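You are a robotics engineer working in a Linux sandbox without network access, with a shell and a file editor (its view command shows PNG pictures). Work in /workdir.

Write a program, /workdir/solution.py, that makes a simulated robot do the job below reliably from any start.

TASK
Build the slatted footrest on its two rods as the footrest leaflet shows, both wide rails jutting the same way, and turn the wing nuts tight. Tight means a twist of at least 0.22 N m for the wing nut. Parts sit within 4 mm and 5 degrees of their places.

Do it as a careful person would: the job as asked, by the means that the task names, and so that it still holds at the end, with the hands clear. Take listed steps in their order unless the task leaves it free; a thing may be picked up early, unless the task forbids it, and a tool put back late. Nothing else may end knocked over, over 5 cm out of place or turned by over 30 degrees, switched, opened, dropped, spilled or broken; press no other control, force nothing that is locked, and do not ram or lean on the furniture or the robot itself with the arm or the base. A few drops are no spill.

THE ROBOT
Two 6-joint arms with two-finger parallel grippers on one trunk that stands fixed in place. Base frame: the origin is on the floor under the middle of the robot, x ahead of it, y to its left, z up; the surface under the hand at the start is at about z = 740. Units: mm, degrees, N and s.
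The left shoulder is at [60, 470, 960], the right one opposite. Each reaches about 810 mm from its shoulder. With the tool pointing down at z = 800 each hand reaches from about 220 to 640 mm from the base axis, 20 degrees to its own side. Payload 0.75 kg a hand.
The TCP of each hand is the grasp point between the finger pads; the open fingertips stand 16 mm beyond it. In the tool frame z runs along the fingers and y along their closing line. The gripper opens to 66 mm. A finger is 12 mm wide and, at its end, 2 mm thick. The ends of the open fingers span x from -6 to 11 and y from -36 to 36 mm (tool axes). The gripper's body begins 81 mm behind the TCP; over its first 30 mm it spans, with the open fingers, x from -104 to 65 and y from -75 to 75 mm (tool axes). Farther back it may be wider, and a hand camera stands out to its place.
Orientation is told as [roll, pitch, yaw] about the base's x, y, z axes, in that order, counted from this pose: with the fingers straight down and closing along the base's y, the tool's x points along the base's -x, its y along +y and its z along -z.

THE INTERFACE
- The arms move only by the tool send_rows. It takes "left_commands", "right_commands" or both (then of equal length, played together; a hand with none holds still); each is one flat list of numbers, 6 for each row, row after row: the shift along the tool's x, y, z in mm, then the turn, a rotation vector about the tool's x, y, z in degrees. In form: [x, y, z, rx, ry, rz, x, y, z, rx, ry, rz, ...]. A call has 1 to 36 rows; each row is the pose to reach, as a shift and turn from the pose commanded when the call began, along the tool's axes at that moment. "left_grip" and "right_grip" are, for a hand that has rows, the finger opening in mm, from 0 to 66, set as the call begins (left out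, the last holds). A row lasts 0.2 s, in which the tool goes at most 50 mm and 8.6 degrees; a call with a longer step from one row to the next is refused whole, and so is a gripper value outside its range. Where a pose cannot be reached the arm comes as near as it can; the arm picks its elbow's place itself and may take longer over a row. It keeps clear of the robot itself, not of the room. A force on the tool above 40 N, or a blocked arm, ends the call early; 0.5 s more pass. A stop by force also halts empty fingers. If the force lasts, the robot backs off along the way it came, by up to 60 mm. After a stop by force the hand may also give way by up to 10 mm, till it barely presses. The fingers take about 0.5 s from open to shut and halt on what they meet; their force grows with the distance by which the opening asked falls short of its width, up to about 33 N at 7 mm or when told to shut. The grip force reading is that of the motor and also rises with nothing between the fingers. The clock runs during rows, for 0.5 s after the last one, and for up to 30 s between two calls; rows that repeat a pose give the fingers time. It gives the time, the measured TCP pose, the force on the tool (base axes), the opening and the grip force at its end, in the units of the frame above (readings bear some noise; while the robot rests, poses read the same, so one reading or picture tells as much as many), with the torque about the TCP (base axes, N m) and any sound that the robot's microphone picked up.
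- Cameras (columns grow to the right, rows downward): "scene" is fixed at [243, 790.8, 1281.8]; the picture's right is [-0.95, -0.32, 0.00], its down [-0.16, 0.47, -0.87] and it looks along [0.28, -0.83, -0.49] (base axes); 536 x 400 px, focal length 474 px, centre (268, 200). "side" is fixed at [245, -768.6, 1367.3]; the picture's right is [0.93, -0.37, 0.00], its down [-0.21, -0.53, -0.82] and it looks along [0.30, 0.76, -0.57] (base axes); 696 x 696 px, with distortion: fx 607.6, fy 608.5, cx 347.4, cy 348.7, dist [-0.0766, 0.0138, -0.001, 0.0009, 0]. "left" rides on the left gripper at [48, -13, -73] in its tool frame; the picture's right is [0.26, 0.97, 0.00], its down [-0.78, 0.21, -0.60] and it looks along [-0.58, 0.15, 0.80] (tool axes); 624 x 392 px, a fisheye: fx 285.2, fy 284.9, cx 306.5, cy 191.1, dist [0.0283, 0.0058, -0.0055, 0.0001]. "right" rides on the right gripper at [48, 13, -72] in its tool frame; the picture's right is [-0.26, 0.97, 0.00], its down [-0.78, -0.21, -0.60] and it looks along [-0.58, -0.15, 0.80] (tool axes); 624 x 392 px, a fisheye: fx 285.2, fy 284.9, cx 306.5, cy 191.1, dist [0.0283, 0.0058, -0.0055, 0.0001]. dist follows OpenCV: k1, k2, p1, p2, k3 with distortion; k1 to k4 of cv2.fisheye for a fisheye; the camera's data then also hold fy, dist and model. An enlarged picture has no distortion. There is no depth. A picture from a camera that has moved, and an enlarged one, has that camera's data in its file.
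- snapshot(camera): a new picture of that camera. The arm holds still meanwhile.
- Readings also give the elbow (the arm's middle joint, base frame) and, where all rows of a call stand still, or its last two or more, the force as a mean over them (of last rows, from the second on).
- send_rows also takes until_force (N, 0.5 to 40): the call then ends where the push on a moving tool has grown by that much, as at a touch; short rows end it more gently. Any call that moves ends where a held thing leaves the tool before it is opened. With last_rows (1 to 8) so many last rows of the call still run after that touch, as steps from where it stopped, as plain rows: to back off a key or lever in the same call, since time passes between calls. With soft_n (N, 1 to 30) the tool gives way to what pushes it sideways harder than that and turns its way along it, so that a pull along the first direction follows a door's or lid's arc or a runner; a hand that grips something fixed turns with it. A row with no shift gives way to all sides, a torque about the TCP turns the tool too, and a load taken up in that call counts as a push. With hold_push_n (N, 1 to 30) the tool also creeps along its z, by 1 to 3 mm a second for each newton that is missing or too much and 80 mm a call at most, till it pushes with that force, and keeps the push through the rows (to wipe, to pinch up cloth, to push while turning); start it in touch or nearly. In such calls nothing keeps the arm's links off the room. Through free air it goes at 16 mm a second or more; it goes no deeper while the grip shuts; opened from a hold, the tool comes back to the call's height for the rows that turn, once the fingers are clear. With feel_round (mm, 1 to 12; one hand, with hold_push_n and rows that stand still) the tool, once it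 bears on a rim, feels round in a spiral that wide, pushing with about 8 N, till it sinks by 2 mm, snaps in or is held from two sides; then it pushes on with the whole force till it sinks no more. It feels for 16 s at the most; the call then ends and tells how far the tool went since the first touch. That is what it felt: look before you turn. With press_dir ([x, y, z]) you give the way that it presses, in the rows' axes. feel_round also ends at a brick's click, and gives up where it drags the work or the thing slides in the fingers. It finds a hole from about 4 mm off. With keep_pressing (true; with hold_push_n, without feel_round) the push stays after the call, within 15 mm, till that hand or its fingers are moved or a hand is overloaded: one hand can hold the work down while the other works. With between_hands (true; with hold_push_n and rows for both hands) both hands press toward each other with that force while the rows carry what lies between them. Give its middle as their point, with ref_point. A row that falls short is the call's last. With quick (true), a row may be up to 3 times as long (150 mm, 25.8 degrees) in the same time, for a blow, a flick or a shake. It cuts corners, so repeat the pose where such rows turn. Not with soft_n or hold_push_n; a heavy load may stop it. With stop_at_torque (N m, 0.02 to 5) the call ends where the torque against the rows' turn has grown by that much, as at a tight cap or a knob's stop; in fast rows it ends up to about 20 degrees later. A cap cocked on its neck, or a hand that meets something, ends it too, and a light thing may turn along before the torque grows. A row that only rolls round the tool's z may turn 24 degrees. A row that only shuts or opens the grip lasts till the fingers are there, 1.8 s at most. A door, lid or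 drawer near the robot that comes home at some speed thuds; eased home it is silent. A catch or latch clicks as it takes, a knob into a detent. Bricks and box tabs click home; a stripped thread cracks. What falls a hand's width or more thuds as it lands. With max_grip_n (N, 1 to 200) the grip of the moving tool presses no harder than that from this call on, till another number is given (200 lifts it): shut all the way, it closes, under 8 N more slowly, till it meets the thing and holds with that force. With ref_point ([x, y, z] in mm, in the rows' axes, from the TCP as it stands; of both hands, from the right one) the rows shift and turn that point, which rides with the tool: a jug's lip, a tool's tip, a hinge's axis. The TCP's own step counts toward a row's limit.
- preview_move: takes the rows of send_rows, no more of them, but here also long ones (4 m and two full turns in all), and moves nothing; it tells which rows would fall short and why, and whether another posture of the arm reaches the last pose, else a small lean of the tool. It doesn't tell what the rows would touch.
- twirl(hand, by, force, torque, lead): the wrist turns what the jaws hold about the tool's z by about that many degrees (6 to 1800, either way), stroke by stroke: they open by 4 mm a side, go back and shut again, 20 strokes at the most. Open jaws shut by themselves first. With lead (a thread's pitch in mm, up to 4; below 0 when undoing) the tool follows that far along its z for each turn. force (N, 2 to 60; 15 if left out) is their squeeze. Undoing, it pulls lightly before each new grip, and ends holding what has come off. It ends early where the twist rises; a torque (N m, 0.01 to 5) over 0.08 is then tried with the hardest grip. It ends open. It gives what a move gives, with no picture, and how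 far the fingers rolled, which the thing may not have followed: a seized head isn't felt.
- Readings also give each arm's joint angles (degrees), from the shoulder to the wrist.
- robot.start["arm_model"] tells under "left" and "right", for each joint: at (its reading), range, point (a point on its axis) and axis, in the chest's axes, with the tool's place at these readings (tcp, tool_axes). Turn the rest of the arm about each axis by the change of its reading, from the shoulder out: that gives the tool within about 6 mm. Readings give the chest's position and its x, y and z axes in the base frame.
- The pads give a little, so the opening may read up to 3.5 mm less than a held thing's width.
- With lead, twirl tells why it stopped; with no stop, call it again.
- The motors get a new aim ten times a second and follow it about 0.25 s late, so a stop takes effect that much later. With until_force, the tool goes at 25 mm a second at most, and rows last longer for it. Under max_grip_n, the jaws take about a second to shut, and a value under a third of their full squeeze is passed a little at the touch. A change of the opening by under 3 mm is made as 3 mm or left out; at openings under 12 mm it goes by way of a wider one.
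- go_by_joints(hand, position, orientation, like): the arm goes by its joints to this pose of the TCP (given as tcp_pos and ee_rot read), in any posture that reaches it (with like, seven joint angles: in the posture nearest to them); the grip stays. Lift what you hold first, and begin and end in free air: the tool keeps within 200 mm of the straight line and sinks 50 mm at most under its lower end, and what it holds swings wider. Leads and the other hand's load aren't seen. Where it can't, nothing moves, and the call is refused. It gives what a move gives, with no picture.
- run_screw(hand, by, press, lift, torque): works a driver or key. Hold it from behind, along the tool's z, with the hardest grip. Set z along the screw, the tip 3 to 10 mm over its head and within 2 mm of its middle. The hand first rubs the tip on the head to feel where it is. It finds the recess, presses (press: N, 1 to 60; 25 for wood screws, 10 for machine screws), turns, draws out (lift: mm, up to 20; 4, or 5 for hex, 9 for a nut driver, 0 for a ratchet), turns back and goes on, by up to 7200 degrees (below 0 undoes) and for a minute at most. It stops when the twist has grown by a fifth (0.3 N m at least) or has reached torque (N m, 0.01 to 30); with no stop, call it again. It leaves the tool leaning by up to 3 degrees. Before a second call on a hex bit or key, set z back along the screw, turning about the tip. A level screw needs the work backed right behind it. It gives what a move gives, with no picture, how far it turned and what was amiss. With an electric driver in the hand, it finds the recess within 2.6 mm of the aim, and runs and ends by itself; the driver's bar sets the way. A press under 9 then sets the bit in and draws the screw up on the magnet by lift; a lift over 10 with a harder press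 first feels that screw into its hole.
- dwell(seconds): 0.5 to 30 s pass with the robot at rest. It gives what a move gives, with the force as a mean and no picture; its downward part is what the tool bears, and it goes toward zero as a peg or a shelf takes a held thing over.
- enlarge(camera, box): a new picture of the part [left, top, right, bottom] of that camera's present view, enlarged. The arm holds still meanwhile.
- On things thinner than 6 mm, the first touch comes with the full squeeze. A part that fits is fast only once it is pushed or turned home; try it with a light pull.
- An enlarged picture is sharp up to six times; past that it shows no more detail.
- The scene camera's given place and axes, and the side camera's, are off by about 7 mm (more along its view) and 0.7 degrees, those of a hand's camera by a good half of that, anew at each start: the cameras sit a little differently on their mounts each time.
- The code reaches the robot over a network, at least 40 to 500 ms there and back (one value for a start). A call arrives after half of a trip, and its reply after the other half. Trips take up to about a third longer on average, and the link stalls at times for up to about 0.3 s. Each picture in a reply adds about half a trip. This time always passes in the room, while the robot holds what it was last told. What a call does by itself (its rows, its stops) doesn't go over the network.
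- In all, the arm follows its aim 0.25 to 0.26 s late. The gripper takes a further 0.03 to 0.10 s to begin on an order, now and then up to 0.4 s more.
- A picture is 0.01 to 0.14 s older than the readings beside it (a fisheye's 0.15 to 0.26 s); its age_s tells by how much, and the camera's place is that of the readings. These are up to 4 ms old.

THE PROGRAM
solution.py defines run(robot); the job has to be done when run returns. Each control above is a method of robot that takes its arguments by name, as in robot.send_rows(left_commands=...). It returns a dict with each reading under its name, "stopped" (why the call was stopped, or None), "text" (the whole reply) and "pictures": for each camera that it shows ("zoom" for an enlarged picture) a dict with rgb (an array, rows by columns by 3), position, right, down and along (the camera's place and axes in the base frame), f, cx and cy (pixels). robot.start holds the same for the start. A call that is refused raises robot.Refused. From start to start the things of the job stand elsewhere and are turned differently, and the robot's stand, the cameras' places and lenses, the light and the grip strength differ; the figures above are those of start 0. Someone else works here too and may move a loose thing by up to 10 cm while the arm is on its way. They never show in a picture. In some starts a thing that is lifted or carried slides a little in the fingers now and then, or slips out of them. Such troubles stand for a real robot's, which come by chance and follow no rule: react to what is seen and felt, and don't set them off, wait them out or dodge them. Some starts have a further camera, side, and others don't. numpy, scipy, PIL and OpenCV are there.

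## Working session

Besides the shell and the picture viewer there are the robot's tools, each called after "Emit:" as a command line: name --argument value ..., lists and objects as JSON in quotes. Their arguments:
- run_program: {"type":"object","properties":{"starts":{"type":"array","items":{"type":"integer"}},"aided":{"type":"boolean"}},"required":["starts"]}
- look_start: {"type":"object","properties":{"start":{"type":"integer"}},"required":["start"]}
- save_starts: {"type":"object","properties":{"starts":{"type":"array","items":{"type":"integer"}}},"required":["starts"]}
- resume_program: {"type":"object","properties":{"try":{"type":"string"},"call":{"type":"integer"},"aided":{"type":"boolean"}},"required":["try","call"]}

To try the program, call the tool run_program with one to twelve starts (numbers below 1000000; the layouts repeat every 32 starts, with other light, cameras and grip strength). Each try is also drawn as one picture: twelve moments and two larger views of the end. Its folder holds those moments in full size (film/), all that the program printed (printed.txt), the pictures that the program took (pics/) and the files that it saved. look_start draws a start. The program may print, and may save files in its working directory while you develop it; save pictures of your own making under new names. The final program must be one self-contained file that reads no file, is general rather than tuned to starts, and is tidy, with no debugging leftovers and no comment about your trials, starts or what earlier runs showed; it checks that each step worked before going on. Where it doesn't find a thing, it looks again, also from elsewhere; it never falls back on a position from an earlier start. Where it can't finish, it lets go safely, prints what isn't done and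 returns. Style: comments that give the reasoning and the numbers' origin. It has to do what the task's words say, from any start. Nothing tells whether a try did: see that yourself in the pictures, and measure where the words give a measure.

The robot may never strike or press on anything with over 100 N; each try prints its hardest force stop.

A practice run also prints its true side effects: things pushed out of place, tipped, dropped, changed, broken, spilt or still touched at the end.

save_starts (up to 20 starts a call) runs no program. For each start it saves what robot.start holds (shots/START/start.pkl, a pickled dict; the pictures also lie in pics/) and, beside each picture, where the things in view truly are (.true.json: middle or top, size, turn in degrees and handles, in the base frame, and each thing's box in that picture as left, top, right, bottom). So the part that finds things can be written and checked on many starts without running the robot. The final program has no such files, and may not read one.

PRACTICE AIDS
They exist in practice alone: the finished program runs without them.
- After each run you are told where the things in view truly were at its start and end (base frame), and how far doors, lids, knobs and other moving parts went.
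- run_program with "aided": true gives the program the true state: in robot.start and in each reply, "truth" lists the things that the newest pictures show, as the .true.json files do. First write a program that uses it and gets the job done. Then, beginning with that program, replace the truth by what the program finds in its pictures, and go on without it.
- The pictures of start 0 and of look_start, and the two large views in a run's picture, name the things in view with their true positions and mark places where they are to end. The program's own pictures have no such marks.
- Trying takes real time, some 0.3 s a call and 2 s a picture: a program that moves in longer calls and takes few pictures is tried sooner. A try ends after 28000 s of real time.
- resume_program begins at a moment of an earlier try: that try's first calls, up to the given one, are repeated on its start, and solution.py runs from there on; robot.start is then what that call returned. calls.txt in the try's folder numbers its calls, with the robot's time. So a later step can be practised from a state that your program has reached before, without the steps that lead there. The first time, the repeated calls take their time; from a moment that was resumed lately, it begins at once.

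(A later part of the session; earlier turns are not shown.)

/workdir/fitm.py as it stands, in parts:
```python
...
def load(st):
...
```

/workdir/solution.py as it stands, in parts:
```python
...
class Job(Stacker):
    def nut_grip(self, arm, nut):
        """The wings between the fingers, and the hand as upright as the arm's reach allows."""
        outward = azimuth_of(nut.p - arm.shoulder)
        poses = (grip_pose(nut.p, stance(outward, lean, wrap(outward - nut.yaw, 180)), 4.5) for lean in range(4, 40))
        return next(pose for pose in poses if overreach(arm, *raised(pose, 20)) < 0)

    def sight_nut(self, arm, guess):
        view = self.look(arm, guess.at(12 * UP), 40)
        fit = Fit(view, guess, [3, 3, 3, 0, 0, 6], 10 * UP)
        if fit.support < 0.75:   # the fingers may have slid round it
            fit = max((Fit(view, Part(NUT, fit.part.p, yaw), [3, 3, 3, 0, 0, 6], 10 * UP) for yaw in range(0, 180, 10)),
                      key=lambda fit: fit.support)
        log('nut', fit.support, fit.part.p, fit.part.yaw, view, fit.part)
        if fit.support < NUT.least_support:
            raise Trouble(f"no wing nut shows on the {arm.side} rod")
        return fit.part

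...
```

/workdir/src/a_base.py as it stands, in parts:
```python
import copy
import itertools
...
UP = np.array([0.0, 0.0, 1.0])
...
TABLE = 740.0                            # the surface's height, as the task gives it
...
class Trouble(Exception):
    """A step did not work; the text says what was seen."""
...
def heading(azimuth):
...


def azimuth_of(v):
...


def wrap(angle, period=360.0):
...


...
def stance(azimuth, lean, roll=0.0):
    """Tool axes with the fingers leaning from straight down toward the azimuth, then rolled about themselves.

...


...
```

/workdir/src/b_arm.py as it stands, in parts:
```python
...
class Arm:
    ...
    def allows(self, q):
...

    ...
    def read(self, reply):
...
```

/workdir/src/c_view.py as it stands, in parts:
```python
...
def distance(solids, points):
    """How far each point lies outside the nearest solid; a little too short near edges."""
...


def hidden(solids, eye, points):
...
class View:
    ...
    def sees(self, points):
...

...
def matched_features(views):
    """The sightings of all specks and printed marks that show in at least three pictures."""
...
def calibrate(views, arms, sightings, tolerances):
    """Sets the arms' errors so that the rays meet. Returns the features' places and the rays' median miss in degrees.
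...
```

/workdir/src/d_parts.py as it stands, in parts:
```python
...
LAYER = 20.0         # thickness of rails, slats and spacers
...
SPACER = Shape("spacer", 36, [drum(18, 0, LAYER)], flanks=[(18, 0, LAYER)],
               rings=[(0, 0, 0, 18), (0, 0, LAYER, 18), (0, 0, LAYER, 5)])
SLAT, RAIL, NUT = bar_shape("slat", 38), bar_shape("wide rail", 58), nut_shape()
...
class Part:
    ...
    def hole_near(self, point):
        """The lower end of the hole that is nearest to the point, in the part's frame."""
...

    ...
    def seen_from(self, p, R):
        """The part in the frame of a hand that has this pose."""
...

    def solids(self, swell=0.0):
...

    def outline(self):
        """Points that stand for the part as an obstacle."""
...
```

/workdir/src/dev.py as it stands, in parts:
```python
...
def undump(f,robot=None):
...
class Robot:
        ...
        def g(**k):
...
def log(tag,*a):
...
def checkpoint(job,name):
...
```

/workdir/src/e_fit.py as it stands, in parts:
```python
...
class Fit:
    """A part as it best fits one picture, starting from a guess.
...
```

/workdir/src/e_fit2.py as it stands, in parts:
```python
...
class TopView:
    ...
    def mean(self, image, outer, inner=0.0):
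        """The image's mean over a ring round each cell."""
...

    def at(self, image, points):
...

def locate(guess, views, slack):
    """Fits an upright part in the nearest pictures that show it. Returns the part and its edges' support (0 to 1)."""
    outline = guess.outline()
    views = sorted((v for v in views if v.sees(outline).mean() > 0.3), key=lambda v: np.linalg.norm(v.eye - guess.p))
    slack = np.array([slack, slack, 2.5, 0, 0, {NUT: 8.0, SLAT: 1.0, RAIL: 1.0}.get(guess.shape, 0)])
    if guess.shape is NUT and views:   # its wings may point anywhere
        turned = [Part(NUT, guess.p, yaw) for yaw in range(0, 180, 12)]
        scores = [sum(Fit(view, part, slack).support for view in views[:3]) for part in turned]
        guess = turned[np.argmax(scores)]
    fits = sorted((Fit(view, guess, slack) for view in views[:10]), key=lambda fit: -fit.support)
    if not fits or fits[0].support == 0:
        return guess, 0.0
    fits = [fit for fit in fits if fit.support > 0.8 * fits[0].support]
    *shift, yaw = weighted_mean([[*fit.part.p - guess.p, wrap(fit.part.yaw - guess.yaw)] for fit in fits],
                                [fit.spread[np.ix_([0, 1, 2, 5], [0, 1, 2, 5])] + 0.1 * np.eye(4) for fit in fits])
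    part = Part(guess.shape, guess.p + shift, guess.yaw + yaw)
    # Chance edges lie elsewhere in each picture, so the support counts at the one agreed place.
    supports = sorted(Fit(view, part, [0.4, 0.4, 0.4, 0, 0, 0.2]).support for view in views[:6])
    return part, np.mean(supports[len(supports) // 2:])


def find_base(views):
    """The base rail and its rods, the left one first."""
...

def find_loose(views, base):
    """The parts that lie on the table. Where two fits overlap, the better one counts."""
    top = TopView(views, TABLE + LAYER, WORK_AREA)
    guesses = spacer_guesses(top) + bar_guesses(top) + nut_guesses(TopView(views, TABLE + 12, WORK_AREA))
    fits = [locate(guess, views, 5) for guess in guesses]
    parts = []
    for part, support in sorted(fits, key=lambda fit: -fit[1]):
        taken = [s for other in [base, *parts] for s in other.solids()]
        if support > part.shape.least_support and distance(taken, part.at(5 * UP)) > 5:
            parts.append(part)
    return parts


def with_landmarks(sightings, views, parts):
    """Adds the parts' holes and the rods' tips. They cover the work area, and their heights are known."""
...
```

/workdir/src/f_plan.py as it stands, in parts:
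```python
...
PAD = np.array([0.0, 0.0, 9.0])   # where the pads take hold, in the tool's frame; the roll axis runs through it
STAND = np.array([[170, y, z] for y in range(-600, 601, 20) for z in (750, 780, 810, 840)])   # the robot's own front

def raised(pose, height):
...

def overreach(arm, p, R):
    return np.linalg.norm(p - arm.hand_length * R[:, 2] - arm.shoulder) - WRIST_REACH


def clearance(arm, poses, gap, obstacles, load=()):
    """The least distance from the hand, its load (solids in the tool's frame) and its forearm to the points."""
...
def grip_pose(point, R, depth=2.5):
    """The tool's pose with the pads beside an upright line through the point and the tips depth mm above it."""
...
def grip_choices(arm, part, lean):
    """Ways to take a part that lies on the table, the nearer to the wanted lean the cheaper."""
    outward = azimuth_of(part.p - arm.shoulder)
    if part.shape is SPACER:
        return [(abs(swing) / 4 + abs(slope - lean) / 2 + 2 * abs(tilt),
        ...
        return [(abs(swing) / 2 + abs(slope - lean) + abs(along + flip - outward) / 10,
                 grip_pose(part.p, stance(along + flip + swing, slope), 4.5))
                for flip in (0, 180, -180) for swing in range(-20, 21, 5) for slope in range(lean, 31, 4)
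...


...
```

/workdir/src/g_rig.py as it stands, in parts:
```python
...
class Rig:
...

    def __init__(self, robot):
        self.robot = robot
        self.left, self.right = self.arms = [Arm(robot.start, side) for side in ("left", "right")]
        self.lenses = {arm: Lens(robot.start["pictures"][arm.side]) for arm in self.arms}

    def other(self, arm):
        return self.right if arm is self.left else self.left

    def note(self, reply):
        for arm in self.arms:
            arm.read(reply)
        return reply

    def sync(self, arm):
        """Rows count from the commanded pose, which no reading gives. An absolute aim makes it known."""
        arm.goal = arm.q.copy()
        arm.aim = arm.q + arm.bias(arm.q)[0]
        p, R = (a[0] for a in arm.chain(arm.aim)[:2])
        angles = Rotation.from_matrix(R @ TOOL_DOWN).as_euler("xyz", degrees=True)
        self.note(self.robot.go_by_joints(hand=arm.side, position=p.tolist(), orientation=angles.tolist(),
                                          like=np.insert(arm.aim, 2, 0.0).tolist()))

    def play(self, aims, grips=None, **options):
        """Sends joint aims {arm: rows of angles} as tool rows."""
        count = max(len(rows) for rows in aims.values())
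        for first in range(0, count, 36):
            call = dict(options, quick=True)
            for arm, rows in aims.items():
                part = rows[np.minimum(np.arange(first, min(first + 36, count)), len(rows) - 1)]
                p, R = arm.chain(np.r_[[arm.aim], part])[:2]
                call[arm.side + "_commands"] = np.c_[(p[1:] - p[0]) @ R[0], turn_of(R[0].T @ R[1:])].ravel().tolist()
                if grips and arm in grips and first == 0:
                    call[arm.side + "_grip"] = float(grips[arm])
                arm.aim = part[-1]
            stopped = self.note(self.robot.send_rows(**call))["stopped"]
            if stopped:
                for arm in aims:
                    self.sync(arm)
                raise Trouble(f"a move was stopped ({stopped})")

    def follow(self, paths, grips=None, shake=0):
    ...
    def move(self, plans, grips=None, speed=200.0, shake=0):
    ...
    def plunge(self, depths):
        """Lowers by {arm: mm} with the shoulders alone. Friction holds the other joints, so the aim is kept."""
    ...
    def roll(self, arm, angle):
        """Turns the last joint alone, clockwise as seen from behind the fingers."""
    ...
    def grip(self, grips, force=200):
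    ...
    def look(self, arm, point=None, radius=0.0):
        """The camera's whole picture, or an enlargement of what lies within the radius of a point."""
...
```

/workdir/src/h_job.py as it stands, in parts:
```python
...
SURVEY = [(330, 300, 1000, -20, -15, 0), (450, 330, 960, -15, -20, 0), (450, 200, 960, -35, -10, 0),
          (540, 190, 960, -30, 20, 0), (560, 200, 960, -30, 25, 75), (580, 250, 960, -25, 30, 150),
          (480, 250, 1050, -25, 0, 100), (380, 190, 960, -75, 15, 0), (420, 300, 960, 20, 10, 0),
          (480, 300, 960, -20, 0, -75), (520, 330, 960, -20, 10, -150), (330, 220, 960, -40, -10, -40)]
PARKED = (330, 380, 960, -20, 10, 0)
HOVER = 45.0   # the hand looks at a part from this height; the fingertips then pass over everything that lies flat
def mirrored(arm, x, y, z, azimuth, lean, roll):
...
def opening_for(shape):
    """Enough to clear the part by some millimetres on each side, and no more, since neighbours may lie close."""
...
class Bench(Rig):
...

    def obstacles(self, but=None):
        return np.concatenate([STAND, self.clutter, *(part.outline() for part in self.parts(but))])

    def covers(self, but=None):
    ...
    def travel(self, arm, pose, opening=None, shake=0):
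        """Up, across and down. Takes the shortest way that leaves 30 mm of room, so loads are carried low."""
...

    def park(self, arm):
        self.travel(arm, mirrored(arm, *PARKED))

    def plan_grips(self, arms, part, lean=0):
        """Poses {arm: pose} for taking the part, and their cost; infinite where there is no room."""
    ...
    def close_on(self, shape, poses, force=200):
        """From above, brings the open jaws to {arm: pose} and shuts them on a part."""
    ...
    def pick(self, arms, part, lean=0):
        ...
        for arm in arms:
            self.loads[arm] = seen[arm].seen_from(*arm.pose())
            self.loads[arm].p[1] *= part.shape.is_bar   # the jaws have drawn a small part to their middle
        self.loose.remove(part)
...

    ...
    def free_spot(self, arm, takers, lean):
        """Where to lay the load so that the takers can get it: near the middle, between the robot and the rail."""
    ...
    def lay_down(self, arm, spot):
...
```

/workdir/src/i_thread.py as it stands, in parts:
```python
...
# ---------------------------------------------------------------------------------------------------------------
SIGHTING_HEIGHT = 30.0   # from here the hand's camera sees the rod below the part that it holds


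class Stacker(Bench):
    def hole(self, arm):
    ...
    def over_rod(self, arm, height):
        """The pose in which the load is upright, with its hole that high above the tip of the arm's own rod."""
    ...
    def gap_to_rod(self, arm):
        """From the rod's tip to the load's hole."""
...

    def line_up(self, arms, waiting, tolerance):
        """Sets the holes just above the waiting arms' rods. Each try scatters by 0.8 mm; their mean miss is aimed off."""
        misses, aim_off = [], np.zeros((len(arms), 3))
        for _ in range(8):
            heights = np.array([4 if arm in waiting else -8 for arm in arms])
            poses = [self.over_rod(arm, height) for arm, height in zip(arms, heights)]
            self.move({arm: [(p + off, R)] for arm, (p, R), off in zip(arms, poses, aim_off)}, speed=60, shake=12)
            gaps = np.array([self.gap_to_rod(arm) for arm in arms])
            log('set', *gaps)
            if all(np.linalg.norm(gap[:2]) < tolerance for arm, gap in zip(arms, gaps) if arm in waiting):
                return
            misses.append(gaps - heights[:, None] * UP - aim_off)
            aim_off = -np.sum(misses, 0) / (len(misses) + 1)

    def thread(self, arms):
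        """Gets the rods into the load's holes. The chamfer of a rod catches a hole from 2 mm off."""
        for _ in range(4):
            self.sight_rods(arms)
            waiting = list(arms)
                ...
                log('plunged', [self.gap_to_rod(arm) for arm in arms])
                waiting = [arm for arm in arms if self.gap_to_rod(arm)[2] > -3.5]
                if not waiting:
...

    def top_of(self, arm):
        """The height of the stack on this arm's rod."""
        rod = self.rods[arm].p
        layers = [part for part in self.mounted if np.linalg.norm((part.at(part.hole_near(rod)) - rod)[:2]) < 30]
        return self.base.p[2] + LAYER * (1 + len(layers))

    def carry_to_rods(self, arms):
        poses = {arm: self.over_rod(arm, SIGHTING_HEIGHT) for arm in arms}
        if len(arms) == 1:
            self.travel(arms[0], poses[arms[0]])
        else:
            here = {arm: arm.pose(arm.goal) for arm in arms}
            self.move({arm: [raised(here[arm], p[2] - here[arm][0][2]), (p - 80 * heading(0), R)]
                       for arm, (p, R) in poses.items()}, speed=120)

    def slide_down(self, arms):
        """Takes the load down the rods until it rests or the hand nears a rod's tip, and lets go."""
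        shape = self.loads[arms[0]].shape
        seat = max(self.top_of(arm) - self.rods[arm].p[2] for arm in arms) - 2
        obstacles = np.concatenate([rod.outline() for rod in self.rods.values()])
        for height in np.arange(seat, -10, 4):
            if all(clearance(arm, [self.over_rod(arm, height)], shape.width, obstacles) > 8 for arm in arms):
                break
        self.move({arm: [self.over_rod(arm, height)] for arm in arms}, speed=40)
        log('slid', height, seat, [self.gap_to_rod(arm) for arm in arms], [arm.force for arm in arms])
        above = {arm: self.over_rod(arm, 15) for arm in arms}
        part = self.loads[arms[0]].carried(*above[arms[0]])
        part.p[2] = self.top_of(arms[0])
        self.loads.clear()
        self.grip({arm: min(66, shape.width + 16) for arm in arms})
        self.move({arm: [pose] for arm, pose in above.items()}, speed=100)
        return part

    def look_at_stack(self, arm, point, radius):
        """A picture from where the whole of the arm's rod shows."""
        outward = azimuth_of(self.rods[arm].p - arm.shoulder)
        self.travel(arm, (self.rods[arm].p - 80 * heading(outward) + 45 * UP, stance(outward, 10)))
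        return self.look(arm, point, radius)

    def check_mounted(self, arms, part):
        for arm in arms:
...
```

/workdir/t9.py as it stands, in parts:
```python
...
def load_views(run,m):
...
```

```bash
cd /workdir && cp -r src /tmp/src_bak1 && python3 - <<'E'
s=open('src/g_rig.py').read()
s=s.replace("""                arm.aim = part[-1]
            stopped = self.note(self.robot.send_rows(**call))["stopped"]
            if stopped:
                for arm in aims:
                    self.sync(arm)
                raise Trouble(f"a move was stopped ({stopped})")
""","""                ends[arm] = part[-1]
            stopped = self.note(self.robot.send_rows(**call))["stopped"]
            for arm in aims:
                arm.aim = ends[arm]
            if stopped:
                for arm in aims:
                    self.sync(arm)
                raise Trouble(f"a move was {stopped}")
""").replace("call = dict(options, quick=True)","call, ends = dict(options, quick=True), {}")
s=s.replace("""        self.note(self.robot.go_by_joints(hand=arm.side, position=p.tolist(), orientation=angles.tolist(),
                                          like=np.insert(arm.aim, 2, 0.0).tolist()))
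""","""        try:
            self.note(self.robot.go_by_joints(hand=arm.side, position=p.tolist(), orientation=angles.tolist(),
                                              like=np.insert(arm.aim, 2, 0.0).tolist()))
        except self.robot.Refused:
            arm.aim = arm.q.copy()   # a stop sets the commanded pose to the measured one
""")
open('src/g_rig.py','w').write(s)

s=open('src/e_fit2.py').read()
s=s.replace("def locate(guess, views, slack):","def locate(guess, views, slack, covers=()):")
s=s.replace("sum(Fit(view, part, slack).support for view in views[:3])","sum(Fit(view, part, slack, covers=covers).support for view in views[:3])")
s=s.replace("(Fit(view, guess, slack) for view in views[:10])","(Fit(view, guess, slack, covers=covers) for view in views[:10])")
s=s.replace("""    views = sorted((v for v in views if v.sees(outline).mean() > 0.3), key=lambda v: np.linalg.norm(v.eye - guess.p))
""","""    views = [view for view in views if (view.sees(outline) & ~hidden(covers, view.eye, outline)).mean() > 0.3]
    views.sort(key=lambda view: np.linalg.norm(view.eye - guess.p))
""")
s=s.replace("Fit(view, part, [0.4, 0.4, 0.4, 0, 0, 0.2]).support","Fit(view, part, [0.4, 0.4, 0.4, 0, 0, 0.2], covers=covers).support")
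s=s.replace('''def find_loose(views, base):
    """The parts that lie on the table. Where two fits overlap, the better one counts."""''','''def find_loose(views, stack):
    """The parts that lie on the table beside those of the stack. Where two fits overlap, the better one counts."""''')
s=s.replace("    fits = [locate(guess, views, 5) for guess in guesses]","    fits = [locate(guess, views, 5, [s for part in stack for s in part.solids()]) for guess in guesses]")
s=s.replace("for other in [base, *parts]","for other in stack + parts")
open('src/e_fit2.py','w').write(s)

s=open('src/h_job.py').read()
a=s.index("    def __init__(self, robot):"); b=s.index("    def obstacles(self")
s=s[:a]+'''    def __init__(self, robot):
        super().__init__(robot)
        self.base, self.rods, self.clutter = None, {}, np.zeros((0, 3))
        self.stack, self.loose = [], []       # the parts on the rods, the base rail first, and those on the table
        self.loads, self.origins = {}, {}     # for each hand: what it holds, in its frame, and where it took it

    def survey(self, attempt):
        """Pictures of the work area; each further attempt takes them from other places."""
        shift = attempt ** 0.5 * (20 * heading(135 * attempt) + 8 * UP)
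        views = []
        for pose in SURVEY:
            self.move({arm: [mirrored(arm, *pose[:3] + shift, *pose[3:])] for arm in self.arms},
                      {arm: 12 for arm in self.arms})   # nearly shut, the fingers hide least
            views += [self.look(arm) for arm in self.arms]
        self.move({arm: [mirrored(arm, *PARKED)] for arm in self.arms})
        return views

    def find_all(self, views):
        if len(self.stack) <= 1:   # later the base rail is covered, and the rods are sighted for each part anyway
            found = find_base(views)
            if found is None:
                raise Trouble("the rail with the two rods was not found")
            self.base, self.rods, self.stack = found[0], dict(zip(self.arms, found[1])), [found[0]]
        self.loose = find_loose(views, self.stack)
        self.clutter = self.clutter[distance(self.covers(), self.clutter) > 15]
        log('found', sorted((p.shape.name[-4:], *p.p[:2].round().astype(int).tolist(), round(p.yaw)) for p in self.loose))

    def get_bearings(self, attempt):
        """Calibrates the arms and finds everything."""
        for arm in self.arms:
            self.sync(arm)
        views = self.survey(attempt)
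        sightings = matched_features(views)
        calibrate(views, self.arms, sightings, (80, 40, 20, 10, 5, 3, 2, 2))
        self.find_all(views)
        points, miss = calibrate(views, self.arms, with_landmarks(sightings, views, self.parts()), (5, 3, 2))
        log('calibrated', miss, len(points))
        # Whatever else stands up from the table, the leaflet above all, is known only by its features.
        self.clutter = points[points[:, 2] > TABLE + 6]
        self.find_all(views)

    def parts(self, but=None):
        return [part for part in (*self.stack, *self.rods.values(), *self.loose) if part is not but]

'''+s[b:]
s=s.replace("""    def park(self, arm):
        self.travel(arm, mirrored(arm, *PARKED))
""",'''    def carry(self, poses):
        """Takes a load to {arm: pose}. Two hands with a bar between them go up, across and down together."""
        if len(poses) == 1:
            return self.travel(*next(iter(poses.items())))
        routes = {arm: (arm.pose(arm.goal), pose) for arm, pose in poses.items()}
        self.move({arm: [raised(a, max(0, b[0][2] - a[0][2])), raised(b, max(0, a[0][2] - b[0][2])), b]
                   for arm, (a, b) in routes.items()}, speed=120)

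    def park(self, arm):
        self.travel(arm, mirrored(arm, *PARKED))

    def withdraw(self, arms):
        """Opens the jaws wherever they are, lifts them straight up and parks."""
        self.grip({arm: min(66, arm.gap + 14) for arm in arms})
        poses = {arm: arm.pose(arm.goal) for arm in arms}
        self.move({arm: [raised(pose, np.clip(PARKED[2] - pose[0][2], 0, 80))] for arm, pose in poses.items()}, speed=80)
        for arm in arms:
            self.park(arm)
''')
s=s.replace("""            self.loads[arm] = seen[arm].seen_from(*arm.pose())
""","""            self.loads[arm], self.origins[arm] = seen[arm].seen_from(*arm.pose()), arm.pose()
""")
open('src/h_job.py','w').write(s)

s=open('src/i_thread.py').read()
a=s.index("    def line_up(self"); b=s.index("    def thread(self")
s=s[:a]+'''    def line_up(self, arms, waiting, tolerance):
        """Sets the holes just above the waiting arms' rods. Each try scatters by 0.8 mm; their mean miss is aimed off."""
        heights = np.array([4 if arm in waiting else -8 for arm in arms])
        misses, aim_off = [], np.zeros((len(arms), 3))
        for _ in range(8):
            poses = [self.over_rod(arm, height) for arm, height in zip(arms, heights)]
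            self.move({arm: [(p + off, R)] for arm, (p, R), off in zip(arms, poses, aim_off)}, speed=60, shake=12)
            gaps = np.array([self.gap_to_rod(arm) for arm in arms])
            for arm, gap in zip(arms, gaps):   # the plunge follows an arc about the shoulder
                reach = self.rods[arm].p - arm.shoulder
                gap[:2] += max(0, gap[2]) * reach[2] * reach[:2] / (reach[:2] @ reach[:2])
            log('set', *gaps)
            if all(np.linalg.norm(gap[:2]) < tolerance for arm, gap in zip(arms, gaps) if arm in waiting):
                return
            misses.append(gaps - heights[:, None] * UP - aim_off)
            aim_off = -np.sum(misses, 0) / (len(misses) + 1)

'''+s[b:]
a=s.index("    def top_of(self")
s=s[:a]+'''    def top_of(self, arm):
        """The height of the stack on this arm's rod."""
        rod = self.rods[arm].p
        layers = [part for part in self.stack if np.linalg.norm((part.at(part.hole_near(rod)) - rod)[:2]) < 30]
        return self.base.p[2] + LAYER * len(layers)

    def place_for(self, shape, arms):
        """The next part, where it comes to rest on these arms' rods."""
        tip = np.mean([self.rods[arm].p for arm in arms], 0)
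        place = Part(shape, [*tip[:2], tip[2] - NUT_DROP if shape is NUT else self.top_of(arms[0])], self.base.yaw)
        place.p -= place.R @ shape.holes.mean(0)
        return place

    def slide_down(self, arms, place):
        """Takes the load down the rods until it rests or the hand nears a rod's tip, and lets go."""
        height = place.p[2] - self.rods[arms[0]].p[2] - 2
        obstacles = np.concatenate([rod.outline() for rod in self.rods.values()])
        while height < -12 and min(clearance(arm, [self.over_rod(arm, height)], place.shape.width, obstacles)
                                   for arm in arms) < 8:
            height += 4
        self.move({arm: [self.over_rod(arm, height)] for arm in arms}, speed=40)
        log('slid', height, place.p[2] - self.rods[arms[0]].p[2], [self.gap_to_rod(arm) for arm in arms], [arm.force for arm in arms])
        above = {arm: [self.over_rod(arm, 25)] for arm in arms}
        self.loads.clear()
        self.grip({arm: min(66, place.shape.width + 16) for arm in arms})
        self.move(above, speed=100)

    def shows_at(self, place, arms):
        """Whether such a part sits in this place, as each hand sees it from where its whole rod shows."""
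        for arm in arms:
            tip = self.rods[arm].p
            outward = azimuth_of(tip - arm.shoulder)
            self.travel(arm, (tip - 80 * heading(outward) + 55 * UP, stance(outward, 10)))
            if place.shape is NUT:
                return self.sight_nut(arm, place.p - 3 * UP) is not None
            pivot = place.hole_near(tip) + LAYER * UP
            view = self.look(arm, place.at(pivot), 55)
            fit = Fit(view, place, [2, 2, 3, 0, 0, 0.5], pivot, 55, self.covers())
            log('mounted', fit.support, fit.point - place.at(pivot), view, fit.part)
            if fit.support < 0.6 or abs(fit.point[2] - place.at(pivot)[2]) > 4:
                return False
        return True

    def sight_nut(self, arm, point):
        """The nut that stands on the rod near this point, or None. Its wings may point anywhere."""
        view = self.look(arm, point + 12 * UP, 40)
        fit = max((Fit(view, Part(NUT, point, yaw), [2.5, 2.5, 4, 0, 0, 6], 10 * UP) for yaw in range(0, 180, 10)),
                  key=lambda fit: fit.support)
        log('nut', fit.support, fit.part.p, fit.part.yaw, view, fit.part)
        return fit.part if fit.support > NUT.least_support else None

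    def fetch(self, shape, arms):
        """Gets a part of this kind into these hands, with the lean that they need at the rods."""
        # Leaning outward adds reach, and lets the camera look under the load. The nut's short hub allows least.
        lean = {SPACER: 30, NUT: 18}.get(shape, 22)
        offers = [(self.plan_grips([arm], part, lean)[1], part, arm)
                  for part in self.loose if part.shape is shape for arm in self.arms]
        if not offers:
            raise Trouble(f"no {shape.name} was found")
        # Spacers close to the rail go first: the growing stack would bar the way to them.
        _, part, giver = min(offers, key=lambda offer: (offer[0] == np.inf, offer[0] if shape is not SPACER else
                                                        distance(self.base.solids(), offer[1].p) + offer[0] / 4))
        poses, cost = self.plan_grips(arms, part, lean)
        if shape.is_bar:   # it has to lie as on the rods, and a wide rail to jut the same way as the base rail
            ready = cost < 25 and abs(wrap(part.yaw - self.base.yaw, 360 if shape is RAIL else 180)) < 10
        else:
            ready = cost < np.inf and lean_of(poses[arms[0]][1]) > lean - 7
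        if not ready:
            self.pick([giver], part, 6 if shape is NUT else lean)
            part = self.lay_down(giver, self.free_spot(giver, arms, lean))
            if giver not in arms:
                self.park(giver)
        self.pick(arms, part, lean)

    def put_on(self, place, arms):
        self.fetch(place.shape, arms)
        short = 80 * heading(0) * place.shape.is_bar   # where a bar is first sighted from
        self.carry({arm: (p - short, R) for arm in arms for p, R in [self.over_rod(arm, SIGHTING_HEIGHT)]})
        self.thread(arms)
        self.slide_down(arms, place)
        if not self.shows_at(place, arms):
            raise Trouble(f"the {place.shape.name} is not down in its place")

    def let_go(self):
        """Frees and parks both hands. A load that is on the rods stays there; any other goes back where it lay."""
        self.loads = {arm: load for arm, load in self.loads.items() if arm.gap > load.shape.width - 6}
        holding, empty = list(self.loads), [arm for arm in self.arms if arm not in self.loads]
        if empty:
            self.withdraw(empty)
        if not holding:
            return
        gaps = np.array([self.gap_to_rod(arm) for arm in holding])
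        at_rods = np.linalg.norm(gaps[:, :2], axis=1).min() < 20
        if not at_rods or gaps[:, 2].max() > -ENTERED:
            if at_rods:
                self.move({arm: [self.over_rod(arm, SIGHTING_HEIGHT)] for arm in holding}, speed=60)
            self.carry({arm: raised(self.origins[arm], HOVER) for arm in holding})
            self.move({arm: [raised(self.origins[arm], -3)] for arm in holding}, speed=40)
        self.loads.clear()
        self.withdraw(holding)
'''
s=s.replace("self.gap_to_rod(arm)[2] > -3.5]","self.gap_to_rod(arm)[2] > -ENTERED]")
s=s.replace("""SIGHTING_HEIGHT = 30.0   # from here the hand's camera sees the rod below the part that it holds
""","""SIGHTING_HEIGHT = 30.0   # from here the hand's camera sees the rod below the part that it holds
ENTERED = 3.5            # a part that misses stops within 3 mm of the tip; one that enters goes 5 mm or more
NUT_DROP = 8.0           # a nut slips this far over the tip before its thread takes
""")
open('src/i_thread.py','w').write(s)

s=open('src/f_plan.py').read()
s=s.replace("def overreach(arm","""def lean_of(R):
    return np.degrees(np.arccos(-R[2, 2]))


def overreach(arm""")
open('src/f_plan.py','w').write(s)
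E
cat > src/j_nuts.py <<'E'


# ---------------------------------------------------------------------------------------------------------------
# Turning the wing nuts, and the job as a whole
# ---------------------------------------------------------------------------------------------------------------
# A leaning hand wobbles as it rolls. Under the full squeeze it would rock the stack; under 10 N it loses the nut.
LIGHT_GRIP = 14
# Twists as the wrist's motor reads them (N m). Its own friction adds up to 0.17, so 0.6 leaves a wide margin over
# the 0.22 that is asked. A seated nut gains only 0.03 for each degree, so steps of some degrees are gentle.
SEATED, TIGHT = 0.3, 0.6
ROLL_END = 170.0   # the last joint ends at 175 degrees

# The leaflet's order, from the base rail up.
ORDER = [SPACER, SLAT, SPACER, SLAT, SPACER, RAIL, NUT]
ATTEMPTS = 7


class Job(Stacker):
    def nut_grip(self, arm, nut):
        """The wings between the fingers, and the hand as upright as the arm's reach allows."""
        outward = azimuth_of(nut.p - arm.shoulder)
        for lean in range(4, 40):
            pose = grip_pose(nut.p, stance(outward, lean, wrap(outward - nut.yaw, 180)), NUT_GRIP_HEIGHT)
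            if overreach(arm, *raised(pose, 20)) < 0:
                break
        return pose

    def twist(self, arm):
        return -arm.torque @ arm.pose()[1][:, 2]

    def turn_nut(self, arm, step, twist):
        """Rolls in steps until the wrist ends or meets this twist; tells whether it has met it."""
        while self.twist(arm) < twist and arm.aim[5] < ROLL_END - 1:
            self.roll(arm, min(step, ROLL_END - arm.aim[5]))
            log('twist', arm.q[5], arm.aim[5] - arm.q[5], self.twist(arm), arm.gap)
        return self.twist(arm) >= twist

    def tighten(self, arm, place):
        """Turns the nut down by half turns, looking at it before each new grip."""
        outward = heading(azimuth_of(place.p - arm.shoulder))
        self.travel(arm, raised(self.nut_grip(arm, Part(NUT, place.p, azimuth_of(outward))), HOVER), opening_for(NUT))
        point, tight, aim_off = place.p - 3 * UP, False, -1.5
        for _ in range(30):   # 7 mm at a pitch of 1.25 mm take 12 half turns
            nut = self.sight_nut(arm, point)
            if nut is None:
                raise Trouble(f"no wing nut shows on the {arm.side} rod")
            point, play = nut.p, nut.p[2] - self.top_of(arm)
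            log('play', play)
            if tight:
                if play > 2.5:
                    raise Trouble(f"the {arm.side} wing nut binds above the rail")
                return
            try:
                p, R = self.nut_grip(arm, nut)
                self.close_on(NUT, {arm: (p + aim_off * outward, R)}, LIGHT_GRIP)
                # The jaws centre the hand sideways only. Its miss along them is made up for at the next grip.
                aim_off -= 0.5 * ((arm.pose()[0] - p) @ outward + 1)
                if self.turn_nut(arm, 60 if play > 3 else 15, SEATED):
                    self.grip({arm: 0})
                    tight = self.turn_nut(arm, 4, TIGHT)
            except Trouble as trouble:
                print(f"Gripping the nut anew: {trouble}")
                log('Mishap', str(trouble))
            # The fingers go back above the wings. Opened wide instead, the lower one would catch the rail's edge.
            self.grip({arm: opening_for(NUT)})
            self.plunge({arm: -40})
            self.roll(arm, -arm.aim[5])
        raise Trouble(f"the {arm.side} wing nut does not get tight")

    def begin(self, attempt):
        self.get_bearings(attempt)
        if len(self.loose) < sum(1 if shape.is_bar else 2 for shape in ORDER) and attempt < 2:
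            raise Trouble("not all parts were found")

    def mount(self, shape, arms, attempt):
        """After a failed attempt the part may be on its rod after all, or lie anywhere."""
        place = self.place_for(shape, arms)
        if not attempt:
            self.put_on(place, arms)
        elif not self.shows_at(place, arms):
            for arm in arms:
                self.park(arm)
            self.find_all(self.survey(attempt))
            self.put_on(place, arms)
        if shape is NUT:
            self.tighten(arms[0], self.place_for(shape, arms))
        for arm in arms:
            self.park(arm)
        self.stack.append(place)

    def steps(self):
        """Each step's name and what does it. Each arm serves the rod on its own side; a bar takes both."""
        steps = [("finding the parts", self.begin)]
        for shape in ORDER:
            for arms in [self.arms] if shape.is_bar else [[self.left], [self.right]]:
                rods = "both rods" if shape.is_bar else f"the {arms[0].side} rod"
                steps.append((f"a {shape.name} on {rods}", functools.partial(self.mount, shape, arms)))
        return steps

    def succeeds(self, action, *arguments):
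        try:
            action(*arguments)
            return True
        except (Trouble, self.robot.Refused) as trouble:
            print(f"Trouble: {trouble}")
            log('Trouble', str(trouble))
            return False

    def persist(self, step):
        for attempt in range(ATTEMPTS):
            if self.succeeds(step, attempt):
                return True
            if not any(self.succeeds(self.let_go) for _ in range(3)):
                break
        return False
E
cat > src/z_run.py <<'E'


def run(robot):
    job = Job(robot)
    steps = job.steps()
    for number, (name, step) in enumerate(steps):
        if not job.persist(step):
            print("Not done: " + "; ".join(name for name, _ in steps[number:]))
            return
    print("The footrest is built and both wing nuts are tight.")
E
sed -i 's/^import copy$/import copy\nimport functools/' src/a_base.py
python3 - <<'E'
s=open('/workdir/src/f_plan.py').read()
s=s.replace("stance(along + flip + swing, slope), 4.5))","stance(along + flip + swing, slope), NUT_GRIP_HEIGHT))")
s=s.replace("STAND = np","NUT_GRIP_HEIGHT = 5.0             # of the fingertips above a nut's underside: clear of its flange\nSTAND = np")
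open('/workdir/src/f_plan.py','w').write(s)
E
cat > /tmp/full.py <<'E'
def run(robot):
    job=Job(Robot(robot)); steps=job.steps()
    for number,(name,step) in enumerate(steps):
        t=time.time(); ok=job.persist(step); checkpoint(job,'s%d'%number)
        if not ok: print('Not done from',number,name); return
    print('DONE')
E
cat > t15.py <<'E'
from t9 import *
old=locate
def locate(g,*a):
    p,s=old(g,*a); S.append((g.shape.name,round(s,2),p)); return p,s
import lib; lib.locate=locate
for st in (0,1,2,9,12,13):
    m,_=undump(f'runs/021_start{st}/ck_survey.pkl'); views=load_views(f'021_start{st}',m); t=time.time(); S=[]
    L=find_loose(views,[m.base]); print(st,len(L),round(time.time()-t,1),{n:sorted([float(s) for k,s,p in S if k==n and s>.3],reverse=True) for n in('wing nut','spacer','slat','wide rail')})
E
python3 t15.py
```

```text
0 11 12.5 {'wing nut': [0.78, 0.7, 0.35, 0.34, 0.31, 0.31], 'spacer': [0.9, 0.89, 0.87, 0.87, 0.87, 0.86, 0.43, 0.42, 0.39, 0.35, 0.34, 0.33], 'slat': [0.92, 0.9, 0.83, 0.32, 0.31], 'wide rail': [0.9, 0.74, 0.73, 0.7, 0.67, 0.47, 0.34, 0.32, 0.31]}
1 12 12.2 {'wing nut': [0.75, 0.67, 0.51, 0.38, 0.34, 0.32], 'spacer': [0.88, 0.86, 0.86, 0.86, 0.85, 0.85, 0.41, 0.39, 0.38, 0.37, 0.32], 'slat': [0.87, 0.87, 0.76, 0.44, 0.43], 'wide rail': [0.88, 0.69, 0.68, 0.68, 0.65, 0.47, 0.42, 0.42, 0.37, 0.35]}
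2 11 11.7 {'wing nut': [0.84, 0.78, 0.4, 0.37, 0.34], 'spacer': [0.93, 0.92, 0.92, 0.91, 0.91, 0.89, 0.48, 0.44, 0.43, 0.43, 0.42, 0.36, 0.33], 'slat': [0.92, 0.91, 0.78, 0.45], 'wide rail': [0.91, 0.73, 0.71, 0.69, 0.64, 0.5, 0.42, 0.37]}
9 11 13.0 {'wing nut': [0.75, 0.67, 0.43, 0.42, 0.4, 0.32], 'spacer': [0.87, 0.87, 0.86, 0.86, 0.84, 0.84, 0.39, 0.38, 0.37, 0.37, 0.36], 'slat': [0.87, 0.81, 0.67, 0.45, 0.42], 'wide rail': [0.82, 0.69, 0.68, 0.64, 0.62, 0.47, 0.44, 0.43, 0.41, 0.38]}
12 11 11.8 {'wing nut': [0.87, 0.82, 0.43, 0.42, 0.41, 0.39], 'spacer': [0.92, 0.92, 0.92, 0.91, 0.9, 0.9, 0.55, 0.51, 0.5, 0.45, 0.42, 0.4, 0.36, 0.34], 'slat': [0.87, 0.85, 0.71, 0.34], 'wide rail': [0.84, 0.75, 0.66, 0.65, 0.61, 0.53, 0.31]}
13 11 11.9 {'wing nut': [0.73, 0.72, 0.39, 0.35, 0.33], 'spacer': [0.9, 0.89, 0.87, 0.86, 0.84, 0.81, 0.47, 0.46, 0.45, 0.41, 0.39, 0.36, 0.33], 'slat': [0.92, 0.91, 0.79], 'wide rail': [0.92, 0.78, 0.76, 0.72, 0.69, 0.54]}
```

```bash
cd /workdir; ls; ls src; wc -l src/*; cat mk.sh; cat /tmp/full.py; cat src/z_run.py; cat src/dev.py
```

```text
ba.py
ba0.pkl
ba1.pkl
ba2.pkl
fit2.py
fit3.py
fitm.py
geo.py
grid.py
lay.py
lib.py
mk.sh
mont.py
pics
runs
shots
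solution.py
src
start0
t1.py
t10.py
t11.py
t12.py
t13.py
t14.py
t15.py
t2.py
t3.py
t4.py
t5.py
t6.py
t7.py
t8.py
t9.py
t_cal.py
t_plan.py
t_sv.py
tab.py
v
a_base.py
b_arm.py
c_view.py
d_parts.py
dev.py
e_fit.py
e_fit2.py
f_plan.py
g_rig.py
h_job.py
i_thread.py
j_nuts.py
kin.py
z_run.py
   61 src/a_base.py
  113 src/b_arm.py
  204 src/c_view.py
  108 src/d_parts.py
   68 src/dev.py
   85 src/e_fit.py
  157 src/e_fit2.py
   96 src/f_plan.py
  117 src/g_rig.py
  243 src/h_job.py
  196 src/i_thread.py
  115 src/j_nuts.py
   25 src/kin.py
   10 src/z_run.py
 1598 total
#!/bin/bash
cd /workdir; cat src/[a-y]_*.py src/dev.py - > solution.py
def run(robot):
    job=Job(Robot(robot)); steps=job.steps()
    for number,(name,step) in enumerate(steps):
        t=time.time(); ok=job.persist(step); checkpoint(job,'s%d'%number)
        if not ok: print('Not done from',number,name); return
    print('DONE')


def run(robot):
    job = Job(robot)
    steps = job.steps()
    for number, (name, step) in enumerate(steps):
        if not job.persist(step):
            print("Not done: " + "; ".join(name for name, _ in steps[number:]))
            return
    print("The footrest is built and both wing nuts are tight.")

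import pickle,os,time,json,glob
np.set_printoptions(precision=2,suppress=True,linewidth=200)
def V(*a): return np.array(a,float)
def START(): return int(os.getcwd().split('start')[-1])
def rep(arm,tag=''):
    p,R=arm.pose(); g,Rg=arm.pose(arm.goal)
    print(tag,arm.side,p.round(1),'err',(p-g).round(1),turn_of(R@Rg.T).round(1),'gap',arm.gap,arm.squeeze,'F',arm.force,'T',arm.torque)
def true_parts(s):
    th={}
    for f in glob.glob(f'/workdir/shots/{s%32}/pics/*.true.json'):
        for t in json.load(open(f))['things']: th[(t['name'],tuple(t['centre']))]=t
    out=[]
    for t in th.values():
        sh={'round spacer':SPACER,'wing nut':NUT,'footrest slat':SLAT,'wide beech rail':RAIL}.get(t['name'])
        if sh: out.append(Part(sh,t['centre'][:2]+[740],t['yaw']+(180 if sh is RAIL else 0)))
    return out
class Pk(pickle.Pickler):
    def persistent_id(s,o):
        if type(o) is Shape: return ('shape',o.name)
        if type(o).__name__=='Robot': return ('robot',)
        if isinstance(o,type) and globals().get(o.__name__) is o and o.__module__ in('<run_path>','lib','__main__','builtins') and hasattr(o,'__dict__') and o.__name__ in('Arm','View','Lens','Part','Rig','Job','Bench','Stacker','Fitter'): return ('class',o.__name__)
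class Up(pickle.Unpickler):
    robot=None
    def persistent_load(s,i):
        if i[0]=='shape': return {x.name:x for x in(SPACER,NUT,SLAT,RAIL,ROD)}[i[1]]
        return s.robot if i[0]=='robot' else globals()[i[1]]
def dump(o,f): 
    with open(f,'wb') as h: Pk(h).dump(o)
def undump(f,robot=None):
    u=Up(open(f,'rb')); u.robot=robot; return u.load()
def overlay(view,parts,k=1,cols=((0,255,255),(255,0,255),(255,255,0),(0,255,0)),text=''):
    im=cv2.resize(view.rgb[...,::-1],None,fx=k,fy=k,interpolation=cv2.INTER_CUBIC)
    for p,c in zip(parts,itertools.cycle(cols)):
        pts,_=p.shape.edges((view.eye-p.p)@p.R); pts=p.at(pts); ok=view.sees(pts)&~hidden(p.solids(-.3),view.eye,pts)
        for u in (view.pixels(pts[ok])+.5)*k-.5: cv2.circle(im,(int(u[0]*16),int(u[1]*16)),24,c,-1,cv2.LINE_AA,4)
    cv2.putText(im,text,(5,im.shape[0]-8),0,.7,(0,0,0),4); cv2.putText(im,text,(5,im.shape[0]-8),0,.7,(255,255,255),1)
    return im
CALLS=[0]; TRUTH=[None]; NLOG=[0]; CLOCK=[0]
class Robot:
    def __init__(s,r): s.r=r; s.start=r.start; s.Refused=r.Refused
    def __getattr__(s,n):
        f=getattr(s.r,n)
        def g(**k):
            o=f(**k); CALLS[0]+=1
            if o.get('truth'): TRUTH[0]=o['truth']
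            if 'clock' in o: CLOCK[0]=o['clock']
            return o
        return g
def log(tag,*a):
    view=[x for x in a if isinstance(x,View)]; parts=[x for x in a if isinstance(x,Part)]
    t=' '.join(('%.2f'%x if isinstance(x,float) else str(x).replace('array','')) for x in a if not isinstance(x,(View,Part)))
    with open('log.txt','a') as f: print(CALLS[0],'%.0fs'%CLOCK[0],tag,t,file=f)
    if view: cv2.imwrite('L%04d_%s.jpg'%(CALLS[0],tag),overlay(view[0],parts,text=tag+' '+t[:40]))
def checkpoint(job,name):
    dump((job,CALLS[0]),'ck_%s.pkl'%name); log('CHECKPOINT',name)
def restore(robot,run,name):
    job,CALLS[0]=undump(glob.glob(f'/workdir/runs/{run}_start{START()}/ck_{name}.pkl')[0],robot); return job
def become(job,cls):
    job.__class__=cls; return job
def tr(name,near):
    c=[t for t in TRUTH[0] or [] if t['name']==name]
    return min(c,key=lambda t:np.linalg.norm(V(*t['centre'])-near)) if c else None
def keep_views(cls):
    old=cls.survey
    def survey(self,poses):
        v=old(self,poses); dump((self,v),'views_%04d.pkl'%CALLS[0]); return v
    cls.survey=survey
```

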